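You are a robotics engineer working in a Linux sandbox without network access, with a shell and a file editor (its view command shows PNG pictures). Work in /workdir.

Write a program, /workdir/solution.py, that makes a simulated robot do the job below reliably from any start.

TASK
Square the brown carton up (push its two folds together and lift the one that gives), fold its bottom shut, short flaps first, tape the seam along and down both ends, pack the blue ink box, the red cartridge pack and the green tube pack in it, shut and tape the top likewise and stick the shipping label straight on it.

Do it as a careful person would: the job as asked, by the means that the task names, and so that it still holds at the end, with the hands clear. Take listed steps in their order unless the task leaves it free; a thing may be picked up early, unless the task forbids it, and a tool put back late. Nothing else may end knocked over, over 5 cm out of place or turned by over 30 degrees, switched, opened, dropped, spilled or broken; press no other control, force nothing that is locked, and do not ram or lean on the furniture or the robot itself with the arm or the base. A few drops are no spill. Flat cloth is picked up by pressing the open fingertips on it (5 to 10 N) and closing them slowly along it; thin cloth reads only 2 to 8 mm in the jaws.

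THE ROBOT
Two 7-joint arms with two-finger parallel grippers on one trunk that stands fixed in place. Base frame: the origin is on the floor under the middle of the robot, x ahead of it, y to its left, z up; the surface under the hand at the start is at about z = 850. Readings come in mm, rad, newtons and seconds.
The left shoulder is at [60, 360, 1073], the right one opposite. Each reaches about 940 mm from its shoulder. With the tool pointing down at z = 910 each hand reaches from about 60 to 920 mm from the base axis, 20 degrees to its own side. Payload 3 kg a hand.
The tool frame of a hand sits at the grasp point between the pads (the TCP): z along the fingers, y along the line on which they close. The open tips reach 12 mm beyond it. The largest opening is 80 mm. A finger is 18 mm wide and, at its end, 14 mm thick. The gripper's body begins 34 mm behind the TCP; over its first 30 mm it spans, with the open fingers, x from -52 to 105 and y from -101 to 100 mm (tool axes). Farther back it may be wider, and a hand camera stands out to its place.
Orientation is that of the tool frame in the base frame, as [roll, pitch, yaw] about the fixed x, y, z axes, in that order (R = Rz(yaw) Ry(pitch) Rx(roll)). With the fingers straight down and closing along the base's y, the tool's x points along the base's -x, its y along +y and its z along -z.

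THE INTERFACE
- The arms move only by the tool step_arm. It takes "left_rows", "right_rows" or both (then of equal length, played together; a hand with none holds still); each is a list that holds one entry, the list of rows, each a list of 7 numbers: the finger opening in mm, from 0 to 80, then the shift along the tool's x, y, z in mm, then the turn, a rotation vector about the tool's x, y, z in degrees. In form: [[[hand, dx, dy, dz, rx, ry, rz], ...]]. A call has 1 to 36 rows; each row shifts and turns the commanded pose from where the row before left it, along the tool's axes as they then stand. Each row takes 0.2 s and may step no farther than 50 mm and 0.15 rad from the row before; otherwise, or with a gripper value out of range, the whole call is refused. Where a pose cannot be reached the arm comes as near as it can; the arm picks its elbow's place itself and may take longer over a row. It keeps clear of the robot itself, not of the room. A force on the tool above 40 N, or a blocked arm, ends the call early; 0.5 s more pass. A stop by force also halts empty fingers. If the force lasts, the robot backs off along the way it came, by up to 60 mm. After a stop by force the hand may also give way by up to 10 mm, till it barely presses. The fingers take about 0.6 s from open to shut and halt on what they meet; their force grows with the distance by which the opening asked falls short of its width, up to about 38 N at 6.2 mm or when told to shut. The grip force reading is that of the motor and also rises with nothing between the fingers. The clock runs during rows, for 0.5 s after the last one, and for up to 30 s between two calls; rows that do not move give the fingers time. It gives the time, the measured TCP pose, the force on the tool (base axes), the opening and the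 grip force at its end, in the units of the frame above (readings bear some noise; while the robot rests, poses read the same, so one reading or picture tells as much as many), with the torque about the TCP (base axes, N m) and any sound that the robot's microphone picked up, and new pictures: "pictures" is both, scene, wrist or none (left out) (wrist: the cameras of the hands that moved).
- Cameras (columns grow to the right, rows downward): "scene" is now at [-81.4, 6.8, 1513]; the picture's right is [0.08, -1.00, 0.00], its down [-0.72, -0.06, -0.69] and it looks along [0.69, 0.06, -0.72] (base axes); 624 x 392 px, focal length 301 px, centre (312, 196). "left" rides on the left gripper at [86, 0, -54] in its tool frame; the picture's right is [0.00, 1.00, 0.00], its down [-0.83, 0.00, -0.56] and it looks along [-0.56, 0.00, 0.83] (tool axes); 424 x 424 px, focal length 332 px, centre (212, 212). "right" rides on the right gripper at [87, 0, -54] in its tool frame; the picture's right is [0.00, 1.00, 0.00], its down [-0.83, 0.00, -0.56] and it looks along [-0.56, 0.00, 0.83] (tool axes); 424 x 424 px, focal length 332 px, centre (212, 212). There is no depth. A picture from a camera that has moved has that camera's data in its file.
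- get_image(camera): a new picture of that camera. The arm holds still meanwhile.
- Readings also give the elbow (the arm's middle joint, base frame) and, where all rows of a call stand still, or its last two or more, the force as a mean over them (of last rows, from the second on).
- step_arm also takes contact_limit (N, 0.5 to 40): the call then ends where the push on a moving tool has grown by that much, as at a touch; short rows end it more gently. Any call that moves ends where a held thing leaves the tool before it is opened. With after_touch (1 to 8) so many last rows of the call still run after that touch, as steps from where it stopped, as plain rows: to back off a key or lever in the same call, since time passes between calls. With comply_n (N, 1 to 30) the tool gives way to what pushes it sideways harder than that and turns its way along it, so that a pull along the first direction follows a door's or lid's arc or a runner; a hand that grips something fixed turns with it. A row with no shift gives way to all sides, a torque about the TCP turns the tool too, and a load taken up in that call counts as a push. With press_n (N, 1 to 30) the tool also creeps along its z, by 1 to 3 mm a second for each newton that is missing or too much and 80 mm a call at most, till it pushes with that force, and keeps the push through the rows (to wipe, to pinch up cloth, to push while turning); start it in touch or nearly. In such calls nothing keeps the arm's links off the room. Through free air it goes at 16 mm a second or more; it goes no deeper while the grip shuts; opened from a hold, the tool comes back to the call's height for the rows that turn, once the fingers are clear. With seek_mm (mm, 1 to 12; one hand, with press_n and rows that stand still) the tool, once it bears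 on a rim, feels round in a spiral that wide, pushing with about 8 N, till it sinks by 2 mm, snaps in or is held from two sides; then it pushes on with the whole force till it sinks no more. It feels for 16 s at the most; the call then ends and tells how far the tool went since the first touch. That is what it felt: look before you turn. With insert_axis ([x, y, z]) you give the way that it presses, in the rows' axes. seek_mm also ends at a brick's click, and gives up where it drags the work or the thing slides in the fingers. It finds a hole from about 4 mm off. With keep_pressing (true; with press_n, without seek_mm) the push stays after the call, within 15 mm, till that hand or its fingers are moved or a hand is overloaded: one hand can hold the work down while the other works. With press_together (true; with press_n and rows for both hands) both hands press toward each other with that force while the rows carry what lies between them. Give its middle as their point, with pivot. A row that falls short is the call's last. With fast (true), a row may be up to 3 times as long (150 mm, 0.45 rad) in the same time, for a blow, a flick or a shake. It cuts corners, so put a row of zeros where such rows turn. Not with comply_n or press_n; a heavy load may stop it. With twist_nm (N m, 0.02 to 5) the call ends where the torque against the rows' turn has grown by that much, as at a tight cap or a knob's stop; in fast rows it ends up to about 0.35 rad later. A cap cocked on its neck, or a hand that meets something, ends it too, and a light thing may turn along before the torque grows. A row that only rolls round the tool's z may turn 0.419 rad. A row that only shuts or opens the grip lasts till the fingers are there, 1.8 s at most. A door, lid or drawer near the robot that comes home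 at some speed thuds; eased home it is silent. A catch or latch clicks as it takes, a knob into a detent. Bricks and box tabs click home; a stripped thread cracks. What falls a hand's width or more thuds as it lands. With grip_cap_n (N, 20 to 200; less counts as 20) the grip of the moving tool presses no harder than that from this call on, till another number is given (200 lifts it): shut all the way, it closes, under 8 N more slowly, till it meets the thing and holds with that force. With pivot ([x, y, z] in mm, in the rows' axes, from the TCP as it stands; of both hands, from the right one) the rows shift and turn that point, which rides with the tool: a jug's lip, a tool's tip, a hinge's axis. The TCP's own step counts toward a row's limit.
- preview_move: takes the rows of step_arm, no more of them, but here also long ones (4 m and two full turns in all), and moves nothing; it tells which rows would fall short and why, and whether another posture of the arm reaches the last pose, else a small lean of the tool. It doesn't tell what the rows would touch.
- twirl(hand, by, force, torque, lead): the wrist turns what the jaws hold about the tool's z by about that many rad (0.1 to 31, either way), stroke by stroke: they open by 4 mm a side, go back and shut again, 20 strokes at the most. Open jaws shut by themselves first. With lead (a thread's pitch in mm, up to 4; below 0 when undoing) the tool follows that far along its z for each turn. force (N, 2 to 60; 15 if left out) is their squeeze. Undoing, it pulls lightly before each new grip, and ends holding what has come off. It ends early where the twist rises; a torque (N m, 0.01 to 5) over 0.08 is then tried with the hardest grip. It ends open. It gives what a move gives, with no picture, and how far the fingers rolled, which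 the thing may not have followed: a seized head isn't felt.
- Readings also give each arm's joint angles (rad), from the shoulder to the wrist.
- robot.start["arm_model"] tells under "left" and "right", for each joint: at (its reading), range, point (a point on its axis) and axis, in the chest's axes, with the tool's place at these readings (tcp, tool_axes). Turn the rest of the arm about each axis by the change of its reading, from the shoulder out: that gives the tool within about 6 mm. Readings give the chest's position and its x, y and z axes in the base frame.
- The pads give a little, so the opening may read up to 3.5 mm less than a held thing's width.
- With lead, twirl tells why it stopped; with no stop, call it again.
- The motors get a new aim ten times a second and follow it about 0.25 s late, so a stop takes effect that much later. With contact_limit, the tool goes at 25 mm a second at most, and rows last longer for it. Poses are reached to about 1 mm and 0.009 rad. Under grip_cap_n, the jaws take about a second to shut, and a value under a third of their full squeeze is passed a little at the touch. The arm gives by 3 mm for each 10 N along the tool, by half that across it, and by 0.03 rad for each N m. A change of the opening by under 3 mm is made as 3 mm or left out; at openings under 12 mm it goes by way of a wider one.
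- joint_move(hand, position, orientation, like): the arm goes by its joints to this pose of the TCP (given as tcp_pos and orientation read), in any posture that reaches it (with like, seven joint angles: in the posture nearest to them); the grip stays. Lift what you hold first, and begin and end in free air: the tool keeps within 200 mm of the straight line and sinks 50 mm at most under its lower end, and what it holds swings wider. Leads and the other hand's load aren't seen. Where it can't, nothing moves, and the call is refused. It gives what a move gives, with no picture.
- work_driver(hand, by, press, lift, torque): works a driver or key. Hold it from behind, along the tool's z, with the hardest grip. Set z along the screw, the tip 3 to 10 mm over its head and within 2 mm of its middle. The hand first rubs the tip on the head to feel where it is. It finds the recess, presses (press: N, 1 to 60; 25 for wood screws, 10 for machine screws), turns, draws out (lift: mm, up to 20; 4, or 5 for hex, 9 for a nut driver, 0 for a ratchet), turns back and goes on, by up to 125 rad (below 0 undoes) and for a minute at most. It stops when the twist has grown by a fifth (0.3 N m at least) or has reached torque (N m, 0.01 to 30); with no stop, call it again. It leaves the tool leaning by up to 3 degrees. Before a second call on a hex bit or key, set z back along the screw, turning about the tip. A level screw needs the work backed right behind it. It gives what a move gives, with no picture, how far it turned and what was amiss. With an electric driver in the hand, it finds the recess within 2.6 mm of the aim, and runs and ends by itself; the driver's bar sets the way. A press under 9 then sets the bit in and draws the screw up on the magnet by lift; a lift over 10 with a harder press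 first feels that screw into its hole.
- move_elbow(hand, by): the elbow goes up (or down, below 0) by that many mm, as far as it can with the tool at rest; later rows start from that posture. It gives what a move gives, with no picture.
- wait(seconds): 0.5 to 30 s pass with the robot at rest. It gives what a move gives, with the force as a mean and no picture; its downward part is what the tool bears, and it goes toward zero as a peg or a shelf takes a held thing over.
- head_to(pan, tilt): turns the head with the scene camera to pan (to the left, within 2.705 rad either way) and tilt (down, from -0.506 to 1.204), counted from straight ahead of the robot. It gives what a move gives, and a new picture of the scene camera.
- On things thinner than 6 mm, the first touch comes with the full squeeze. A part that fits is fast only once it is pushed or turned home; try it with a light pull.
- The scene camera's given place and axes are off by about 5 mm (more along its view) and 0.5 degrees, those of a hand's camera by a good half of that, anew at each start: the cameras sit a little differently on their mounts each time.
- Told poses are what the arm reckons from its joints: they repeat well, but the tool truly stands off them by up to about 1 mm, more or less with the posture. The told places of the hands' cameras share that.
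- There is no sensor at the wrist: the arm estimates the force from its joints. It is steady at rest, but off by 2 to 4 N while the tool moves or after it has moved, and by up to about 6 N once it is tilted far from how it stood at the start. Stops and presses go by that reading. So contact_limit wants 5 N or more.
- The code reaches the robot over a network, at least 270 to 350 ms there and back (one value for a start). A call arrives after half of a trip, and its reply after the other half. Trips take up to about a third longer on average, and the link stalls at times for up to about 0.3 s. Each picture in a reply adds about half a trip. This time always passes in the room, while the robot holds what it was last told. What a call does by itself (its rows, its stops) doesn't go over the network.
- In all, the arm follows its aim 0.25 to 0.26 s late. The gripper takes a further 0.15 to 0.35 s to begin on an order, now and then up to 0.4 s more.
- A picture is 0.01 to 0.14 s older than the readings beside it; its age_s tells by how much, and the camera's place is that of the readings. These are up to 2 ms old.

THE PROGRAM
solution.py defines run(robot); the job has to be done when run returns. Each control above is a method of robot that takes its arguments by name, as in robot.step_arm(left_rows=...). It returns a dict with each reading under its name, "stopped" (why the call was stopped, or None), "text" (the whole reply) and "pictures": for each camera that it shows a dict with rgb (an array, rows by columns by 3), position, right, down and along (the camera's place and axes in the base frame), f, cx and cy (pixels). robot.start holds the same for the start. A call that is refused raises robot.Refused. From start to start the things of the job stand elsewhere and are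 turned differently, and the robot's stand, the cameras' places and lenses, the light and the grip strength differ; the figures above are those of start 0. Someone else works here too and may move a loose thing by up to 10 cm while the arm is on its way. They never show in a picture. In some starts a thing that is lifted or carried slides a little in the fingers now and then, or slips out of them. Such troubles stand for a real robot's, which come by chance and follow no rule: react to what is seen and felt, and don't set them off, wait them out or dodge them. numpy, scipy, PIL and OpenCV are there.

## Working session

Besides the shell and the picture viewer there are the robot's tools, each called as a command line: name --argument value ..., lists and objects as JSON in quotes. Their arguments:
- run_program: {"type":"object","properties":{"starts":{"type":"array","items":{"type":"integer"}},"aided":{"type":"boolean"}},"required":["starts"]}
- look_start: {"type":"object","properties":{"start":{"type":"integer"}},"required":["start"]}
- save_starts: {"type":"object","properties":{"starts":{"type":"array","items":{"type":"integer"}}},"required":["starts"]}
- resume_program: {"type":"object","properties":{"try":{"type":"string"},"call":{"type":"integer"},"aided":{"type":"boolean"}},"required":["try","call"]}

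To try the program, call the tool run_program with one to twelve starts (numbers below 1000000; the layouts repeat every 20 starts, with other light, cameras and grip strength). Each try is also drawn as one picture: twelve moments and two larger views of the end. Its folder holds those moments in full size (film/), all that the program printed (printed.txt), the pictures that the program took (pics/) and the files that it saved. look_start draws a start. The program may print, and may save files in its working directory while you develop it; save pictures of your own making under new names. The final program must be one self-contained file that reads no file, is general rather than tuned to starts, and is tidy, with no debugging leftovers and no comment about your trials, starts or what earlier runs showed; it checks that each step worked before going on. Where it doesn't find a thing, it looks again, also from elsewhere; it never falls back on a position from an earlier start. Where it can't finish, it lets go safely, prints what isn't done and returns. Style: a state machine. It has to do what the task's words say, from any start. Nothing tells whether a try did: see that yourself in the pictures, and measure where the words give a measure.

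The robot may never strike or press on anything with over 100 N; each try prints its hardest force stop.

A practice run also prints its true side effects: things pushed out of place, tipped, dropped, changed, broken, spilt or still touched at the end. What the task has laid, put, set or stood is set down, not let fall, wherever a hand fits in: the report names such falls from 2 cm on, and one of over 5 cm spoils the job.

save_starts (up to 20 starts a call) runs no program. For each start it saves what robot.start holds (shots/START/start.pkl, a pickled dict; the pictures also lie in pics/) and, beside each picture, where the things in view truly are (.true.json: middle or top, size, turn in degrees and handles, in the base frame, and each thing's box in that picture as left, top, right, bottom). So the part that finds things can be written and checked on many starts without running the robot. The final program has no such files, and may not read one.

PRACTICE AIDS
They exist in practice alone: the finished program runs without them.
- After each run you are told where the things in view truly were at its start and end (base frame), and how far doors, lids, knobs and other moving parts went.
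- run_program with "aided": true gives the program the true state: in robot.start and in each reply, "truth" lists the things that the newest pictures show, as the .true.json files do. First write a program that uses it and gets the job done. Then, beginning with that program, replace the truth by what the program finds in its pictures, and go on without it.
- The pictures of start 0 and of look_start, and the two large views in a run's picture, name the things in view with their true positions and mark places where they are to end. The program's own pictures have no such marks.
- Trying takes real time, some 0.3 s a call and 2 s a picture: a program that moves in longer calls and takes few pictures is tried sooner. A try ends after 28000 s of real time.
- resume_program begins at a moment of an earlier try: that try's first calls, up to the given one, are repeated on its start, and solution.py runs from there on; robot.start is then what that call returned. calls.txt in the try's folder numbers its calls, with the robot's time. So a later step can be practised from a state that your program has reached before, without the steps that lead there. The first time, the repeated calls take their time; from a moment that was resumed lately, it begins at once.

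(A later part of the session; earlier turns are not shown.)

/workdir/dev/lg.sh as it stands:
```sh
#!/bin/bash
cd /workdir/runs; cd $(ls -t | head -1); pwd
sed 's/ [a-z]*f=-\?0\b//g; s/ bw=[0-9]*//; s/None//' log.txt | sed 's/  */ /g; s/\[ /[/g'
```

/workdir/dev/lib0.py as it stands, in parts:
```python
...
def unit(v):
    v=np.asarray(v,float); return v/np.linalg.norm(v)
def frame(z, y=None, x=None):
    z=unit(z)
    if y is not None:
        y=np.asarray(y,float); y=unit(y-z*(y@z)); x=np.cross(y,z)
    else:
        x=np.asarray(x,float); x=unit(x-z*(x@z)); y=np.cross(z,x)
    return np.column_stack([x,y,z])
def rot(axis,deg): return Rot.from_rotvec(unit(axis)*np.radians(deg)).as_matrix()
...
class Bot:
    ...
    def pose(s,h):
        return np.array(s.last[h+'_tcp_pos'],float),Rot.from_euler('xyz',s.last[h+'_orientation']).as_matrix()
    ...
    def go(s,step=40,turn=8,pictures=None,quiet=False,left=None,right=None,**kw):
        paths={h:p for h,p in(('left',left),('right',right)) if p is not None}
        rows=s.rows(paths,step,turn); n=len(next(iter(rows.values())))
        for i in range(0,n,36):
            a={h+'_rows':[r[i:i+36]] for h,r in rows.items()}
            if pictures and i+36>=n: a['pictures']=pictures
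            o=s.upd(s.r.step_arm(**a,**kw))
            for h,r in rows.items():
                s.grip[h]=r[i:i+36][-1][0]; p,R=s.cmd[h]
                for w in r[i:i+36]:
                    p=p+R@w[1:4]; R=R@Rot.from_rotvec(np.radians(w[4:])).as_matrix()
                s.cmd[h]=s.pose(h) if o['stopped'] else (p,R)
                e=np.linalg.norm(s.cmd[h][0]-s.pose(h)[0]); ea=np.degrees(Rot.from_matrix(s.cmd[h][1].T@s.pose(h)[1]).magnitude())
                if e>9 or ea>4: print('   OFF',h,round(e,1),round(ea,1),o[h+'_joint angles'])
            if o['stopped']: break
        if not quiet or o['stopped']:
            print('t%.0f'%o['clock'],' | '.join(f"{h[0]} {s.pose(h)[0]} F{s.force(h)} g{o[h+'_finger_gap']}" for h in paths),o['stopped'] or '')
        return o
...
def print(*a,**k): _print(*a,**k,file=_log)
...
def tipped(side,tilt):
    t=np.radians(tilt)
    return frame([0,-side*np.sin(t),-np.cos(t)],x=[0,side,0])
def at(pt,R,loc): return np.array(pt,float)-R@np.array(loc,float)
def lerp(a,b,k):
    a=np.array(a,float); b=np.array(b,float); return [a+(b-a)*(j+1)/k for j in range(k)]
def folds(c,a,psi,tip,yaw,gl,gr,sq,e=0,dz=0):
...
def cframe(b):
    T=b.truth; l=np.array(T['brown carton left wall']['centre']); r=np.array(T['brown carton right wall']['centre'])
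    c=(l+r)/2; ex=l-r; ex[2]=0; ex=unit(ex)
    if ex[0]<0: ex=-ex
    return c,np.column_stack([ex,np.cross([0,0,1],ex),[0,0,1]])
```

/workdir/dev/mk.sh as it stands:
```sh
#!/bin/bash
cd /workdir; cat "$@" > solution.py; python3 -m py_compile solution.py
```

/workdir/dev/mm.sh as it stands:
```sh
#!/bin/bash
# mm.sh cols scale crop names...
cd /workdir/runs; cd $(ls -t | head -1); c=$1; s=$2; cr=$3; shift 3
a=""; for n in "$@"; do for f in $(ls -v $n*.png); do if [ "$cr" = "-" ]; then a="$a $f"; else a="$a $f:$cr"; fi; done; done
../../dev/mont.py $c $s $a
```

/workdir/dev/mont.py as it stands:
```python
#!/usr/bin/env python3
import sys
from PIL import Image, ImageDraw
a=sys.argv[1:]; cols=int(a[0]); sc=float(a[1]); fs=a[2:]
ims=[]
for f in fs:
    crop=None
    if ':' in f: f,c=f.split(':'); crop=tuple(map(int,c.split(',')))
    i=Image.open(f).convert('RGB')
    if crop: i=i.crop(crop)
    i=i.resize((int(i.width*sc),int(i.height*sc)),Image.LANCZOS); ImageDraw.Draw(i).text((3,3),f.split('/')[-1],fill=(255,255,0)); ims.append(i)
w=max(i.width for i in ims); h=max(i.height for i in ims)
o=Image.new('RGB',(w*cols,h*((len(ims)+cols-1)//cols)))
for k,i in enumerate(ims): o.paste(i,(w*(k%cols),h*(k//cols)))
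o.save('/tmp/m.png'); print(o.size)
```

View /tmp/m.png

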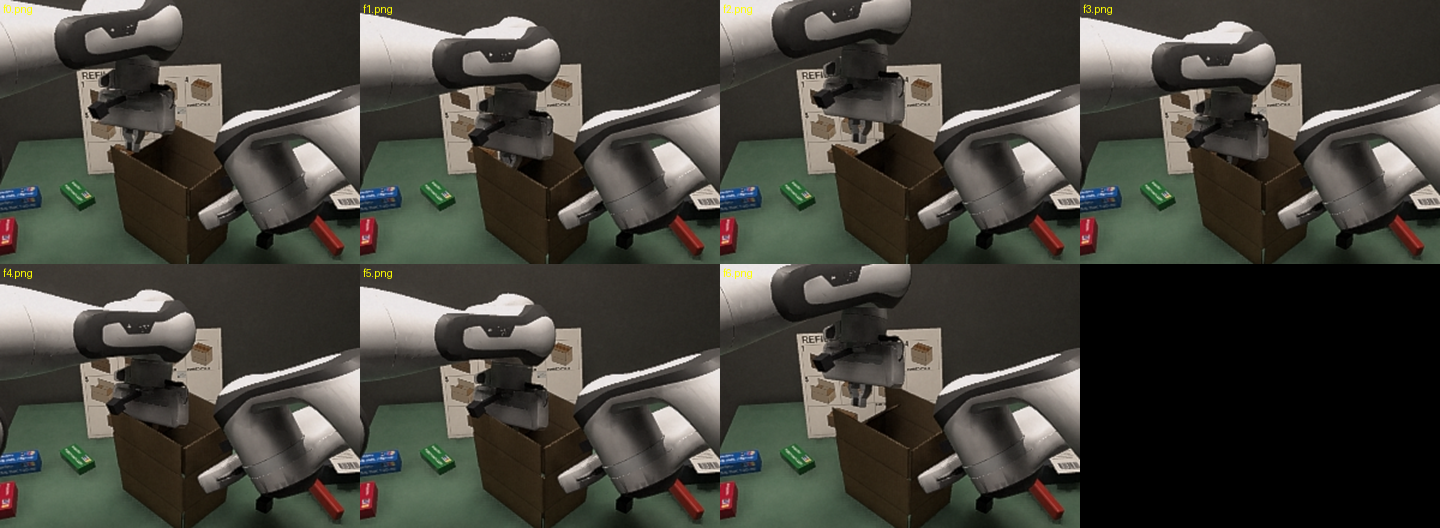

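```bash
cd /workdir
python3 - <<'EOF'
s=open('/workdir/dev/lib0.py').read()
s=s.replace("s.cmd[h]=s.pose(h) if o['stopped'] else (p,R)","s.cmd[h]=s.pose(h) if o['stopped'] or 'short by' in o['text'] else (p,R)")
s=s.replace("            if o['stopped']: break","            if 'short by' in o['text']: o['stopped']='SHORT'\n            if o['stopped']: break")
s+='''
def lean(d,tilt):
    """fingers toward horizontal direction d, tilt from vertical, camera behind/below"""
    d=unit(d); t=np.radians(tilt); return frame(d*np.sin(t)+[0,0,-np.cos(t)],x=-d*np.cos(t)+[0,0,-np.sin(t)])
'''
open('/workdir/dev/lib0.py','w').write(s)
EOF
cat > dev/s1.py <<'EOF'
def square(b):
    RL=tipped(1,4); RR=tipped(-1,6); loc=[-9,0,12]; x=523
    b.go(left=[([x,160,1000],RL,16),(at([x,145,868],RL,loc),)],right=[([x,-255,1000],RR,16),(at([x,-245,868],RR,loc),)],quiet=True)
    b.go(left=[(at([x,140,853],RL,loc),),(at([x,128,853],RL,loc),)],right=[(at([x,-240,858.3],RR,loc),),(at([x,-228,858.3],RR,loc),)],step=3)
    def cen(a,psi):
        return 853.5+110*np.sin(np.radians(psi))+75*np.sin(np.radians(a-psi))
    prev=np.array([550,-50,cen(2,0),2,0,0,0,87,83,7])
    for k,n in [([550,-50,cen(10,0),10,0,0,0,91,79,7],5),([550,-50,cen(20,0),20,0,0,0,96,74,5],5),([550,-50,cen(35,12)+5,35,12,0,0,75,65,3],8),([540,-40,1015,55,27.5,0,0,20,20,2],20),
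          ([530,-30,1025,70,35,45,0,20,20,2],12),([520,-20,1000,90,45,90,0,20,20,2],12),([520,-20,980,115,57.5,90,0,30,10,2],10),([520,-20,979,130,65,90,0,40,0,2],6),([520,-20,979,100,50,90,0,30,10,2],10),([520,-20,983,80,45,90,0,30,10,2],8)]:
        w=[folds(x[:3],*x[3:],dz=.5,e=-27) for x in lerp(prev,k,n)]; prev=k
        b.go(left=[x[0] for x in w],right=[x[1] for x in w],quiet=True)
    b.go(left=[(b.cmd['left'][0]+[0,20,170],)],right=[(b.cmd['right'][0]+[0,-20,170],)]); b.st('a0')
def turn(b,goal):
    c,F=cframe(b); yaw=np.degrees(np.arctan2(F[1,0],F[0,0]))
    def hands(x,y,yaw,half,z):
        F=rot([0,0,1],yaw); o=[]
        for s in(1,-1):
            R=lean(-s*F[:,1],60); o.append((at(np.array([x,y,z])+s*half*F[:,1],R,[-9,0,12]),R,80))
        return o
    def do(w,**k): w=[hands(*x) for x in w]; b.go(left=[x[0] for x in w],right=[x[1] for x in w],**k)
    do([(c[0],c[1],yaw,110,1160),(c[0],c[1],yaw,110,1005),(c[0],c[1],yaw,90,1005)]); do([(c[0],c[1],yaw,76,1005)],step=3)
    do(lerp((c[0],c[1],yaw,76,1008),(*goal,76,1008),10)+[(*goal,76,1005)]); do([(*goal,90,1005)],step=4); do([(*goal,130,1160)]); b.st('a1')
def shut(b,zh):
    c,F=cframe(b); c[2]=zh; print(c,F[:,0]*100)
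    W=lambda *p: c+F@np.array(p,float); ex,ey=F[:,0],F[:,1]
    RH=lean(-ey,0)
    def arc(h,z0,r,a): a=np.radians(a); return h-r*np.sin(a)+1.6*np.cos(a), z0+r*np.cos(a)+1.6*np.sin(a)
    def H(x,z): return (at(W(x,35,z),RH,[0,40*np.sign(RH[:,1]@ex),12]),RH,80)
    def N(x,z,t): R=lean(ex,t); return (at(W(-x,-35,z),R,[9,0,12]),R,0)
    b.go(left=[H(130,110)],right=[(W(-170,-130,130),lean(ex+ey,60),0),N(150,100,70)])
    b.go(left=[H(130,46)],right=[N(140,36,70)],step=15)
    L=[];Rr=[]
    for a in range(-10,91,8):
        L.append(H(*arc(111.6,-4,48,min(a,85)))); x,z=arc(111.6,-4,40-max(a,0)/90*14,a*1.1); Rr.append(N(x+max(0,6-a*.3),z,70))
    b.go(left=L[:7],right=Rr[:7],step=6); b.st('a2')
    b.go(left=L[7:],right=Rr[7:],step=6); b.st('a3')
    b.go(left=[H(55,6),H(40,6),H(40,-5)],step=6); b.st('a4')
    def S(y,z,t=65,x=45): R=lean(ey,t); return (at(W(x,-y,z),R,[9,0,12]),R,0)
    b.go(right=[N(120,15,70),N(160,30,70),(W(-160,-160,50),lean(ex+ey,65)),S(120,50,x=0)])
    b.go(right=[S(arc(76.6,0,48-a/5,a)[0]+max(0,8-a*.3),arc(76.6,0,48-a/5,a)[1],x=0) for a in range(-10,87,8)],step=6); b.st('a5')
    def T(y,z,t=20): R=lean(ex,t); return (at(W(-85,y,z),R,[9,25,12]),R,50)
    b.go(left=[H(40,110)],step=15); b.st('a6')
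    b.go(right=[S(*arc(76.6,0,31,86),x=70)],step=6)
    b.go(left=[T(100,110),T(100,50)])
    b.go(left=[T(*arc(76.6,0,51.6,a)) for a in range(-14,91,8)]+[T(25,-2)],step=6); b.st('a7')
    b.go(right=[S(70,30,x=70),S(150,100,x=70)]); b.st('a8')
EOF
cat > dev/e9.py <<'EOF'
def run(robot):
    b=Bot(robot); square(b); turn(b,(520,-40,0)); shut(b,1032)
EOF
dev/mk.sh dev/lib0.py dev/s1.py dev/e9.py
```

```text
(no output)
```

run_program --starts '[3]' --aided true

```text
start 3: the program ran to its end; ended at 97 s after 39 calls; force stops 0; side effects: none; picture: runs/013_start3/film.png
truly, at the start (base frame, mm): brown carton middle [550.0, 25.0, 852.0], turned -90.0 degrees; blue ink box middle [702.0, 375.0, 872.0], turned -84.0 degrees; brown carton inside top [503.0, 25.0, 928.0], turned -90.0 degrees; red cartridge pack middle [567.0, 374.0, 867.0], turned -171.0 degrees; green tube pack middle [716.0, 210.0, 863.0], turned -143.0 degrees; shipping label middle [575.0, -490.0, 925.0], turned -90.0 degrees; brown carton back top flap middle [641.0, -125.0, 861.0], turned to 0.0 degrees (shut 90.0, open 0.0); brown carton back wall middle [550.0, -125.0, 861.0], turned to 178.0 degrees (shut 90.0, open 0.0); red tape gun middle [569.0, -351.0, 879.0], turned 10.0 degrees; brown carton back bottom flap middle [459.0, -125.0, 861.0], turned to 0.0 degrees (shut 90.0, open 0.0); brown carton front top flap middle [641.0, 25.0, 852.0], turned to 0.0 degrees (shut 90.0, open 0.0); brown carton left top flap middle [637.0, 60.0, 858.0], turned to 0.0 degrees (shut 90.0, open 0.0); carton leaflet middle [919.0, -20.0, 983.0], turned -90.0 degrees; brown carton left wall middle [550.0, 60.0, 858.0], turned to 2.0 degrees (shut 90.0, open 0.0); brown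 carton front bottom flap middle [459.0, 25.0, 852.0], turned to 0.0 degrees (shut 90.0, open 0.0); label feeder middle [601.0, -490.0, 887.0], turned -90.0 degrees
truly, at the end (base frame, mm): brown carton middle [569.0, 33.0, 979.0], turned -173.0 degrees; blue ink box middle [702.0, 375.0, 872.0], turned -84.0 degrees; red cartridge pack middle [567.0, 374.0, 867.0], turned -171.0 degrees; green tube pack middle [716.0, 210.0, 863.0], turned -143.0 degrees; shipping label middle [575.0, -490.0, 925.0], turned -90.0 degrees; brown carton back bottom flap middle [589.0, -93.0, 1060.0], turned to 43.9 degrees (shut 90.0, open 0.0); brown carton front bottom flap middle [569.0, 34.0, 1070.0], turned to -1.4 degrees (shut 90.0, open 0.0); brown carton right top flap middle [470.0, -56.0, 892.0], turned to 1.3 degrees (shut 90.0, open 0.0); brown carton back wall middle [592.0, -119.0, 979.0], turned to 87.9 degrees (shut 90.0, open 0.0); brown carton front top flap middle [569.0, 32.0, 888.0], turned to 0.5 degrees (shut 90.0, open 0.0); brown carton left wall middle [691.0, -30.0, 979.0], turned to 92.1 degrees (shut 90.0, open 0.0); brown carton left top flap middle [691.0, -30.0, 892.0], turned to 0.0 degrees (shut 90.0, open 0.0); red tape gun middle [569.0, -351.0, 879.0], turned 10.0 degrees; label feeder middle [601.0, -490.0, 887.0], turned -90.0 degrees; carton leaflet middle [919.0, -20.0, 983.0], turned -90.0 degrees
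truly, parts that move: brown carton back top flap turns from 90 (shut) to 0 (open) degrees: 0 at the start, -0.2 to 2 on the way, 1.6 at the end; brown carton back wall turns from 90 (shut) to 0 (open) degrees: 178 at the start, 46.9 to 178 on the way, 87.9 at the end; brown carton back bottom flap turns from 90 (shut) to 0 (open) degrees: 0 at the start, -2.9 to 80.7 on the way, 43.9 at the end; brown carton front top flap turns from 90 (shut) to 0 (open) degrees: 0 at the start, -0.9 to 1.2 on the way, 0.5 at the end; brown carton left top flap turns from 90 (shut) to 0 (open) degrees: 0 at the start, 0 to 0 on the way, 0 at the end; brown carton left wall turns from 90 (shut) to 0 (open) degrees: 2 at the start, 2 to 133.1 on the way, 92.1 at the end; brown carton front bottom flap turns from 90 (shut) to 0 (open) degrees: 0 at the start, -3.7 to 0.1 on the way, -1.4 at the end; brown carton left bottom flap turns from 90 (shut) to 0 (open) degrees: 0 at the start, 0 to 92.3 on the way, 89.4 at the end
```

```bash
cd /workdir; dev/lg.sh; dev/mm.sh 3 1.4 140,20,480,280 a
```

```text
/workdir/runs/013_start3
t7 l [523.6 143.9 863.1] F[1.1 16.8 -0.1] g15.9 | r [523.3 -244.4 869.4] F[1.3 -17.5 -1.8] g15.6 
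t36 l [553.7 151.5 1179.2] F[-0.8 2.3 -5. ] g15.9 | r [477.9 -189.6 1179.8] F[1.6 -0.6 -3.1] g15.6 
 a0 C[466, 39, 979] yaw-139.0 tilt90 lw=90 rw=90 rtf=1 ftf=1 
t42 l [448.2 58.4 1002.6] F[-0.6 0.7 -2.6] g79.8 | r [585.3 -98.4 1002.6] F[4.5 -1.5 -1.7] g79.5 
t43 l [456.5 49.9 1002. ] F[-3.5 4.7 -1. ] g79.8 | r [578.5 -90.3 1003.1] F[5.6 -7.2 -1.9] g79.8 
t46 l [522.6 53. 1002.8] F[-0.8 5.6 -3.4] g79.8 | r [521. -133.6 1003. ] F[1. -7.7 -1. ] g79.8 
t48 l [520.8 64.3 1002.6] F[0.1 -1.1 -2.9] g79.8 | r [520.2 -144.3 1002.6] F[2.4 -0.3 -3.1] g79.5 
t50 l [520.4 104.1 1156.6] F[-0.3 -0.3 -3.1] g79.8 | r [520.1 -185.3 1157.2] F[1.6 -0.9 -1.8] g79.5 
 a1 C[522, 36, 979] yaw-180.0 tilt90 lw=88 rw=88 rtf=1 
[520. -41. 1032.] [100. 0. 0.]
t54 l [609.9 -7.3 1152.5] F[-0.2 0.3 -0.4] g79.8 | r [363.2 -75.4 1143. ] F[0.9 3.4 -4.7] g0.0 
t56 l [610.5 -6.5 1089.4] F[0.3 -0.3 0.8] g79.8 | r [373.2 -76.1 1080.1] F[0.3 5.5 -3. ] g0.0 
t60 l [564.5 -7.5 1080.4] F[4.6 0.1 5.2] g80.1 | r [422.2 -74.6 1069.6] F[-0.6 3.9 4.2] g0.0 
 a2 C[507, 35, 979] yaw-178.0 tilt90 rbf=38 lbf=30 fbf=-2 rw=96 bbf=-1 lw=96 rtf=1 btf=1 
t63 l [545. -6.4 1049.5] F[0.8 2.6 10.7] g79.8 | r [428.4 -77.3 1046.2] F[1.4 0.9 16.9] g0.0 
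 a3 C[512, 35, 979] yaw-177.0 tilt90 rbf=81 fbf=-4 lbf=79 rw=93 bbf=-3 lw=93 rtf=1 ftf=-1 
t66 l [520.5 -7.1 1039.2] F[-0.2 1.1 3.8] g79.8 
 a4 C[510, 37, 979] yaw-177.0 tilt90 rbf=93 fbf=-1 rw=92 lbf=92 bbf=-2 lw=92 rtf=1 btf=1 
t72 r [520.5 -168.5 1094.7] F[1.6 -1.1 -2. ] g0.0 
t77 r [521. -92.3 1052.4] F[3.7 0. 8.3] g0.0 
 a5 C[510, 37, 979] yaw-177.0 tilt90 bbf=80 fbf=-1 lbf=92 rbf=92 lw=92 rw=92 btf=1 
t80 l [520.2 -6.6 1152.9] F[-0.6 1.1 -1.7] g79.8 
 a6 C[510, 37, 979] yaw-177.0 tilt90 bbf=80 lbf=89 fbf=-1 rbf=89 lw=92 rw=92 btf=1 rtf=1 
t84 r [590. -93.5 1051.6] F[0.2 -2.7 7.4] g0.0 
t87 l [439.5 33.2 1095. ] F[0.4 0.3 -0.5] g49.8 
t94 l [439.4 -42.1 1042.8] F[0.2 -0.4 -0.1] g49.8 
 a7 C[571, 38, 979] yaw-174.0 tilt90 lw=92 
t96 r [589.9 -197.8 1145.8] F[4.3 -0.5 -1.6] g0.0 
 a8 C[569, 33, 979] yaw-173.0 tilt90 rtf=1 btf=2 lw=92 
(1425, 1092)
```

View /tmp/m.png

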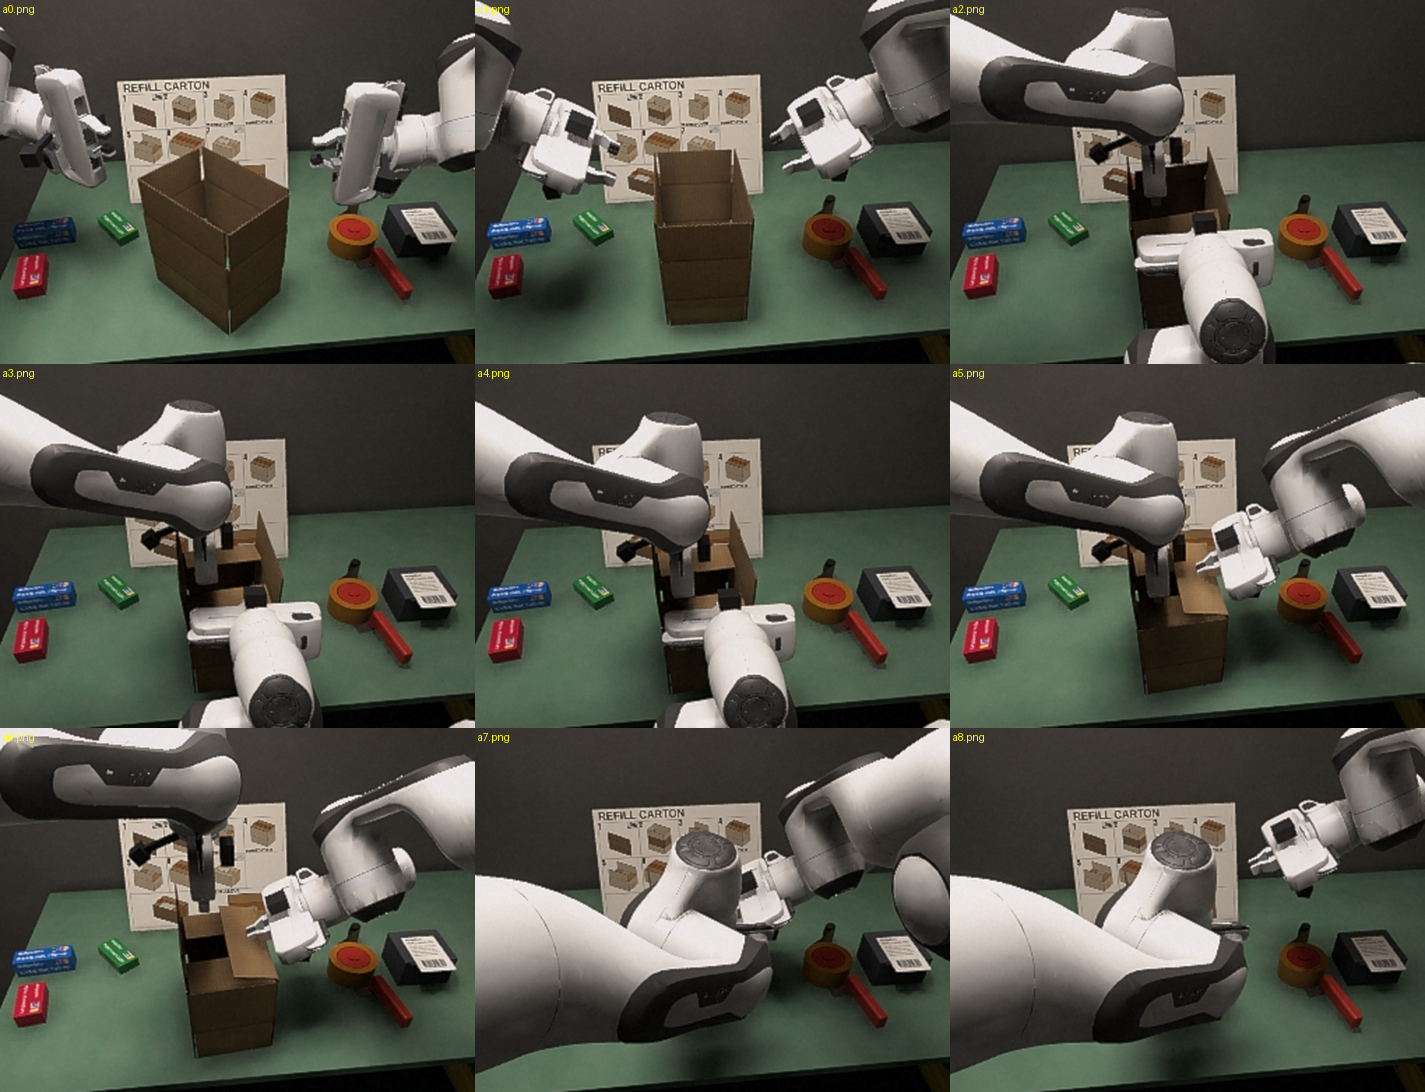

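```bash
cd /workdir && ls dev runs && cat dev/lib0.py && cat dev/s1.py && cat dev/e9.py && cat dev/e5.py
```

```text
dev:
e1.py
e2.py
e3.py
e4.py
e5.py
e6.py
e7.py
e8.py
e9.py
kin.py
lg.sh
lib0.py
mk.sh
mm.sh
mont.py
s1.py
vt.py

runs:
002_start3
003_start3
004_start3
005_start3
006_start3
007_start3
008_start3
009_start3
010_start3
011_start3
012_start3
013_start3
import numpy as np, json, pickle
from scipy.spatial.transform import Rotation as Rot, Slerp
from PIL import Image
np.set_printoptions(precision=1, suppress=True, linewidth=160)
def unit(v):
    v=np.asarray(v,float); return v/np.linalg.norm(v)
def frame(z, y=None, x=None):
    z=unit(z)
    if y is not None:
        y=np.asarray(y,float); y=unit(y-z*(y@z)); x=np.cross(y,z)
    else:
        x=np.asarray(x,float); x=unit(x-z*(x@z)); y=np.cross(z,x)
    return np.column_stack([x,y,z])
def rot(axis,deg): return Rot.from_rotvec(unit(axis)*np.radians(deg)).as_matrix()
DOWN=frame([0,0,-1],y=[0,1,0])
CAM_P=np.array([86.5,0,-54.]); CAM_R=np.column_stack([[0,1,0],[-.826,0,-.5635],[-.5635,0,.826]])
def cam_pose(eye,target,right):
    a=unit(np.array(target,float)-eye); r=np.array(right,float); r=unit(r-a*(r@a)); d=np.cross(a,r)
    R=np.column_stack([r,d,a])@CAM_R.T
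    R=Rot.from_matrix(R).as_matrix()
    return np.array(eye,float)-R@CAM_P,R
class Bot:
    def __init__(s,robot):
        s.r=robot; s.last=robot.start; s.grip={h:s.last[h+'_finger_gap'] for h in('left','right')}
        for h in s.grip:
            if s.last[h+'_gripper_force']>10: s.grip[h]=0
        s.truth={}; s.upd(robot.start); s.n=0; s.cmd={h:s.pose(h) for h in s.grip}
    def upd(s,o):
        if 'left_tcp_pos' in o: s.last=o
        t=o.get('truth')
        if t:
            if isinstance(t,dict): t=t.get('things',[])
            for x in t: s.truth[x['name']]=x
        return o
    def pose(s,h):
        return np.array(s.last[h+'_tcp_pos'],float),Rot.from_euler('xyz',s.last[h+'_orientation']).as_matrix()
    def force(s,h): return np.array(s.last[h+'_force'])
    def rows(s,paths,step=40,turn=8):
        cur={h:s.cmd[h]+(s.grip[h],) for h in paths}; rows={h:[] for h in paths}
        n=max(len(p) for p in paths.values())
        for i in range(n):
            tg={}
            for h,p in paths.items():
                w=p[min(i,len(p)-1)]
                tg[h]=(cur[h][0] if w[0] is None else np.array(w[0],float),cur[h][1] if len(w)<2 or w[1] is None else w[1],cur[h][2] if len(w)<3 or w[2] is None else w[2])
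            k=1
            for h in paths:
                k=max(k,int(np.ceil(np.linalg.norm(tg[h][0]-cur[h][0])/step-1e-6)),int(np.ceil(np.degrees(Rot.from_matrix(cur[h][1].T@tg[h][1]).magnitude())/turn-1e-6)))
            for h in paths:
                p,R,_=cur[h]; rv=Rot.from_matrix(R.T@tg[h][1]).as_rotvec()/k; d=(tg[h][0]-p)/k
                for j in range(k):
                    rows[h].append([float(np.clip(tg[h][2],0,80))]+list(map(float,R.T@d))+list(map(float,np.degrees(rv))))
                    R=R@Rot.from_rotvec(rv).as_matrix()
                cur[h]=tg[h]
        return rows
    def go(s,step=40,turn=8,pictures=None,quiet=False,left=None,right=None,**kw):
        paths={h:p for h,p in(('left',left),('right',right)) if p is not None}
        rows=s.rows(paths,step,turn); n=len(next(iter(rows.values())))
        for i in range(0,n,36):
            a={h+'_rows':[r[i:i+36]] for h,r in rows.items()}
            if pictures and i+36>=n: a['pictures']=pictures
            o=s.upd(s.r.step_arm(**a,**kw))
            for h,r in rows.items():
                s.grip[h]=r[i:i+36][-1][0]; p,R=s.cmd[h]
                for w in r[i:i+36]:
                    p=p+R@w[1:4]; R=R@Rot.from_rotvec(np.radians(w[4:])).as_matrix()
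                s.cmd[h]=s.pose(h) if o['stopped'] or 'short by' in o['text'] else (p,R)
                e=np.linalg.norm(s.cmd[h][0]-s.pose(h)[0]); ea=np.degrees(Rot.from_matrix(s.cmd[h][1].T@s.pose(h)[1]).magnitude())
                if e>9 or ea>4: print('   OFF',h,round(e,1),round(ea,1),o[h+'_joint angles'])
            if 'short by' in o['text']: o['stopped']='SHORT'
            if o['stopped']: break
        if not quiet or o['stopped']:
            print('t%.0f'%o['clock'],' | '.join(f"{h[0]} {s.pose(h)[0]} F{s.force(h)} g{o[h+'_finger_gap']}" for h in paths),o['stopped'] or '')
        return o
    def jm(s,h,p,R,like=None):
        kw={} if like is None else {'like':list(map(float,like))}
        o=s.upd(s.r.joint_move(hand=h,position=list(map(float,p)),orientation=list(map(float,Rot.from_matrix(R).as_euler('xyz'))),**kw))
        s.cmd[h]=s.pose(h)
        print('jm',h,s.pose(h)[0],o[h+'_joint angles'],o['stopped'] or '')
        return o
    def pic(s,c,name=None):
        o=s.upd(s.r.get_image(camera=c)); p=o['pictures'][c]
        if name:
            Image.fromarray(p['rgb']).save(name+'.png'); pickle.dump(dict(p,truth=o.get('truth')),open(name+'.pkl','wb'))
        return p
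_log=open('log.txt','a',buffering=1); _print=print
def print(*a,**k): _print(*a,**k,file=_log)
def state(o):
    s=''
    for t in o.get('truth') or []:
        n=t['name']
        if n=='brown carton': s=f"C{[int(x) for x in t['centre']]} yaw{t.get('yaw')} tilt{t.get('tilt')} "+s
        elif 'now' in t: s+=''.join(w[0] for w in n.split()[2:])+f"={t['now']:.0f} "
    return s
def _st(s,name=None,cam='scene'):
    s.pic(cam,name); print('   ',name,state(s.lasto))
Bot.st=_st
_u=Bot.upd
def _upd(s,o):
    s.lasto=o
    for l in o['text'].split('\n'):
        if not l.startswith(('clock','left_','right_','chest','head pan','left joints allow','right joints allow','stop','taken')): print('   TEXT',l)
    return _u(s,o)
Bot.upd=_upd
def tipped(side,tilt):
    t=np.radians(tilt)
    return frame([0,-side*np.sin(t),-np.cos(t)],x=[0,side,0])
def at(pt,R,loc): return np.array(pt,float)-R@np.array(loc,float)
def lerp(a,b,k):
    a=np.array(a,float); b=np.array(b,float); return [a+(b-a)*(j+1)/k for j in range(k)]
def folds(c,a,psi,tip,yaw,gl,gr,sq,e=0,dz=0):
    Rc=rot([0,0,1],yaw)@rot([0,1,0],tip)@rot([1,0,0],psi)@np.column_stack([[0,1,0],[0,0,1],[1,0,0]])
    s=np.array([-np.cos(np.radians(a)),np.sin(np.radians(a)),0]); d=np.array([110,0,0])-75*s; d=d-sq*unit(d)
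    out=[]
    for side,g in((1,gl),(-1,gr)):
        ang=np.radians(a/2-side*g); z=side*np.array([-np.cos(ang),np.sin(ang),0])
        R=Rc@frame(z,y=[0,0,side])
        out.append((at(np.array(c)+Rc@(side*d+[0,-dz,e]),R,[-9,0,12]),R))
    return out
def cframe(b):
    T=b.truth; l=np.array(T['brown carton left wall']['centre']); r=np.array(T['brown carton right wall']['centre'])
    c=(l+r)/2; ex=l-r; ex[2]=0; ex=unit(ex)
    if ex[0]<0: ex=-ex
    return c,np.column_stack([ex,np.cross([0,0,1],ex),[0,0,1]])

def lean(d,tilt):
    """fingers toward horizontal direction d, tilt from vertical, camera behind/below"""
    d=unit(d); t=np.radians(tilt); return frame(d*np.sin(t)+[0,0,-np.cos(t)],x=-d*np.cos(t)+[0,0,-np.sin(t)])
def square(b):
    RL=tipped(1,4); RR=tipped(-1,6); loc=[-9,0,12]; x=523
    b.go(left=[([x,160,1000],RL,16),(at([x,145,868],RL,loc),)],right=[([x,-255,1000],RR,16),(at([x,-245,868],RR,loc),)],quiet=True)
    b.go(left=[(at([x,140,853],RL,loc),),(at([x,128,853],RL,loc),)],right=[(at([x,-240,858.3],RR,loc),),(at([x,-228,858.3],RR,loc),)],step=3)
    def cen(a,psi):
        return 853.5+110*np.sin(np.radians(psi))+75*np.sin(np.radians(a-psi))
    prev=np.array([550,-50,cen(2,0),2,0,0,0,87,83,7])
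    for k,n in [([550,-50,cen(10,0),10,0,0,0,91,79,7],5),([550,-50,cen(20,0),20,0,0,0,96,74,5],5),([550,-50,cen(35,12)+5,35,12,0,0,75,65,3],8),([540,-40,1015,55,27.5,0,0,20,20,2],20),
          ([530,-30,1025,70,35,45,0,20,20,2],12),([520,-20,1000,90,45,90,0,20,20,2],12),([520,-20,980,115,57.5,90,0,30,10,2],10),([520,-20,979,130,65,90,0,40,0,2],6),([520,-20,979,100,50,90,0,30,10,2],10),([520,-20,983,80,45,90,0,30,10,2],8)]:
        w=[folds(x[:3],*x[3:],dz=.5,e=-27) for x in lerp(prev,k,n)]; prev=k
        b.go(left=[x[0] for x in w],right=[x[1] for x in w],quiet=True)
    b.go(left=[(b.cmd['left'][0]+[0,20,170],)],right=[(b.cmd['right'][0]+[0,-20,170],)]); b.st('a0')
def turn(b,goal):
    c,F=cframe(b); yaw=np.degrees(np.arctan2(F[1,0],F[0,0]))
    def hands(x,y,yaw,half,z):
        F=rot([0,0,1],yaw); o=[]
        for s in(1,-1):
            R=lean(-s*F[:,1],60); o.append((at(np.array([x,y,z])+s*half*F[:,1],R,[-9,0,12]),R,80))
        return o
    def do(w,**k): w=[hands(*x) for x in w]; b.go(left=[x[0] for x in w],right=[x[1] for x in w],**k)
    do([(c[0],c[1],yaw,110,1160),(c[0],c[1],yaw,110,1005),(c[0],c[1],yaw,90,1005)]); do([(c[0],c[1],yaw,76,1005)],step=3)
    do(lerp((c[0],c[1],yaw,76,1008),(*goal,76,1008),10)+[(*goal,76,1005)]); do([(*goal,90,1005)],step=4); do([(*goal,130,1160)]); b.st('a1')
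def shut(b,zh):
    c,F=cframe(b); c[2]=zh; print(c,F[:,0]*100)
    W=lambda *p: c+F@np.array(p,float); ex,ey=F[:,0],F[:,1]
    RH=lean(-ey,0)
    def arc(h,z0,r,a): a=np.radians(a); return h-r*np.sin(a)+1.6*np.cos(a), z0+r*np.cos(a)+1.6*np.sin(a)
    def H(x,z): return (at(W(x,35,z),RH,[0,40*np.sign(RH[:,1]@ex),12]),RH,80)
    def N(x,z,t): R=lean(ex,t); return (at(W(-x,-35,z),R,[9,0,12]),R,0)
    b.go(left=[H(130,110)],right=[(W(-170,-130,130),lean(ex+ey,60),0),N(150,100,70)])
    b.go(left=[H(130,46)],right=[N(140,36,70)],step=15)
    L=[];Rr=[]
    for a in range(-10,91,8):
        L.append(H(*arc(111.6,-4,48,min(a,85)))); x,z=arc(111.6,-4,40-max(a,0)/90*14,a*1.1); Rr.append(N(x+max(0,6-a*.3),z,70))
    b.go(left=L[:7],right=Rr[:7],step=6); b.st('a2')
    b.go(left=L[7:],right=Rr[7:],step=6); b.st('a3')
    b.go(left=[H(55,6),H(40,6),H(40,-5)],step=6); b.st('a4')
    def S(y,z,t=65,x=45): R=lean(ey,t); return (at(W(x,-y,z),R,[9,0,12]),R,0)
    b.go(right=[N(120,15,70),N(160,30,70),(W(-160,-160,50),lean(ex+ey,65)),S(120,50,x=0)])
    b.go(right=[S(arc(76.6,0,48-a/5,a)[0]+max(0,8-a*.3),arc(76.6,0,48-a/5,a)[1],x=0) for a in range(-10,87,8)],step=6); b.st('a5')
    def T(y,z,t=20): R=lean(ex,t); return (at(W(-85,y,z),R,[9,25,12]),R,50)
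    b.go(left=[H(40,110)],step=15); b.st('a6')
    b.go(right=[S(*arc(76.6,0,31,86),x=70)],step=6)
    b.go(left=[T(100,110),T(100,50)])
    b.go(left=[T(*arc(76.6,0,51.6,a)) for a in range(-14,91,8)]+[T(25,-2)],step=6); b.st('a7')
    b.go(right=[S(70,30,x=70),S(150,100,x=70)]); b.st('a8')
def run(robot):
    b=Bot(robot); square(b); turn(b,(520,-40,0)); shut(b,1032)
def run(robot):
    b=Bot(robot)
    a=np.radians(10); u=np.array([np.cos(a),np.sin(a),0]); v=np.array([-u[1],u[0],0]); O=np.array([480,-384,879.]); G=np.column_stack([u,v,[0,0,1]])
    R=frame([0,0,-1],y=v); p=O+50*u+[0,0,2]
    b.go(right=[(p+[0,0,120],R,60),(p,R)],left=[([560,0,950],tipped(1,20),60),([560,0,880],)])
    b.go(right=[(None,None,0)]); o=b.go(right=[(p+[0,0,60],)],step=10); b.pic('right','g0')
    o=b.upd(robot.wait(seconds=1)); print(o['right_force'],o['right_wrist_torque'],o['right_gripper_force'],b.truth['red tape gun'])
    b.go(left=[([560,0,872],)],step=2)
    roller=R.T@(O+235*u-33*v-p); RG=G.T@R
    def gp(x,z,n,y=-120):
        Gn=rot([0,1,0],n)@np.column_stack([[0,0,-1],[1,0,0],[0,-1,0]]); Rt=Gn@RG
        return at([x,y,z],Rt,roller),Rt
    b.go(right=[([500,-350,1150],)])
    b.go(right=[([500,-250,1150],gp(0,0,-30)[1]),gp(640,900,-30)])
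    def rep(n):
        o=b.last; print('   ',n,o['right_wrist_torque'],o['right_joint angles']); b.pic('left',n); print('   ',{k:t['centre'] for k,t in b.truth.items() if 'tape' in k})
    rep('t0')
    for i,(x,z,n) in enumerate([(640,878,-30),(640,874,-30),(640,870,-30),(620,870,-30),(560,870,-30),(520,870,0),(520,870,35),(520,870,50),(520,870,60),(520,900,60),(500,930,30)]):
        x0=b.cmd['right']; 
        if i==0: prev=(640,900,-30)
        k=max(1,int(abs(n-prev[2])/4))
        b.go(right=[gp(*(np.array(prev)+(np.array([x,z,n])-prev)*(j+1)/k)) for j in range(k)],step=5); prev=(x,z,n); rep('t%d'%(i+1))
    b.st('s')
```

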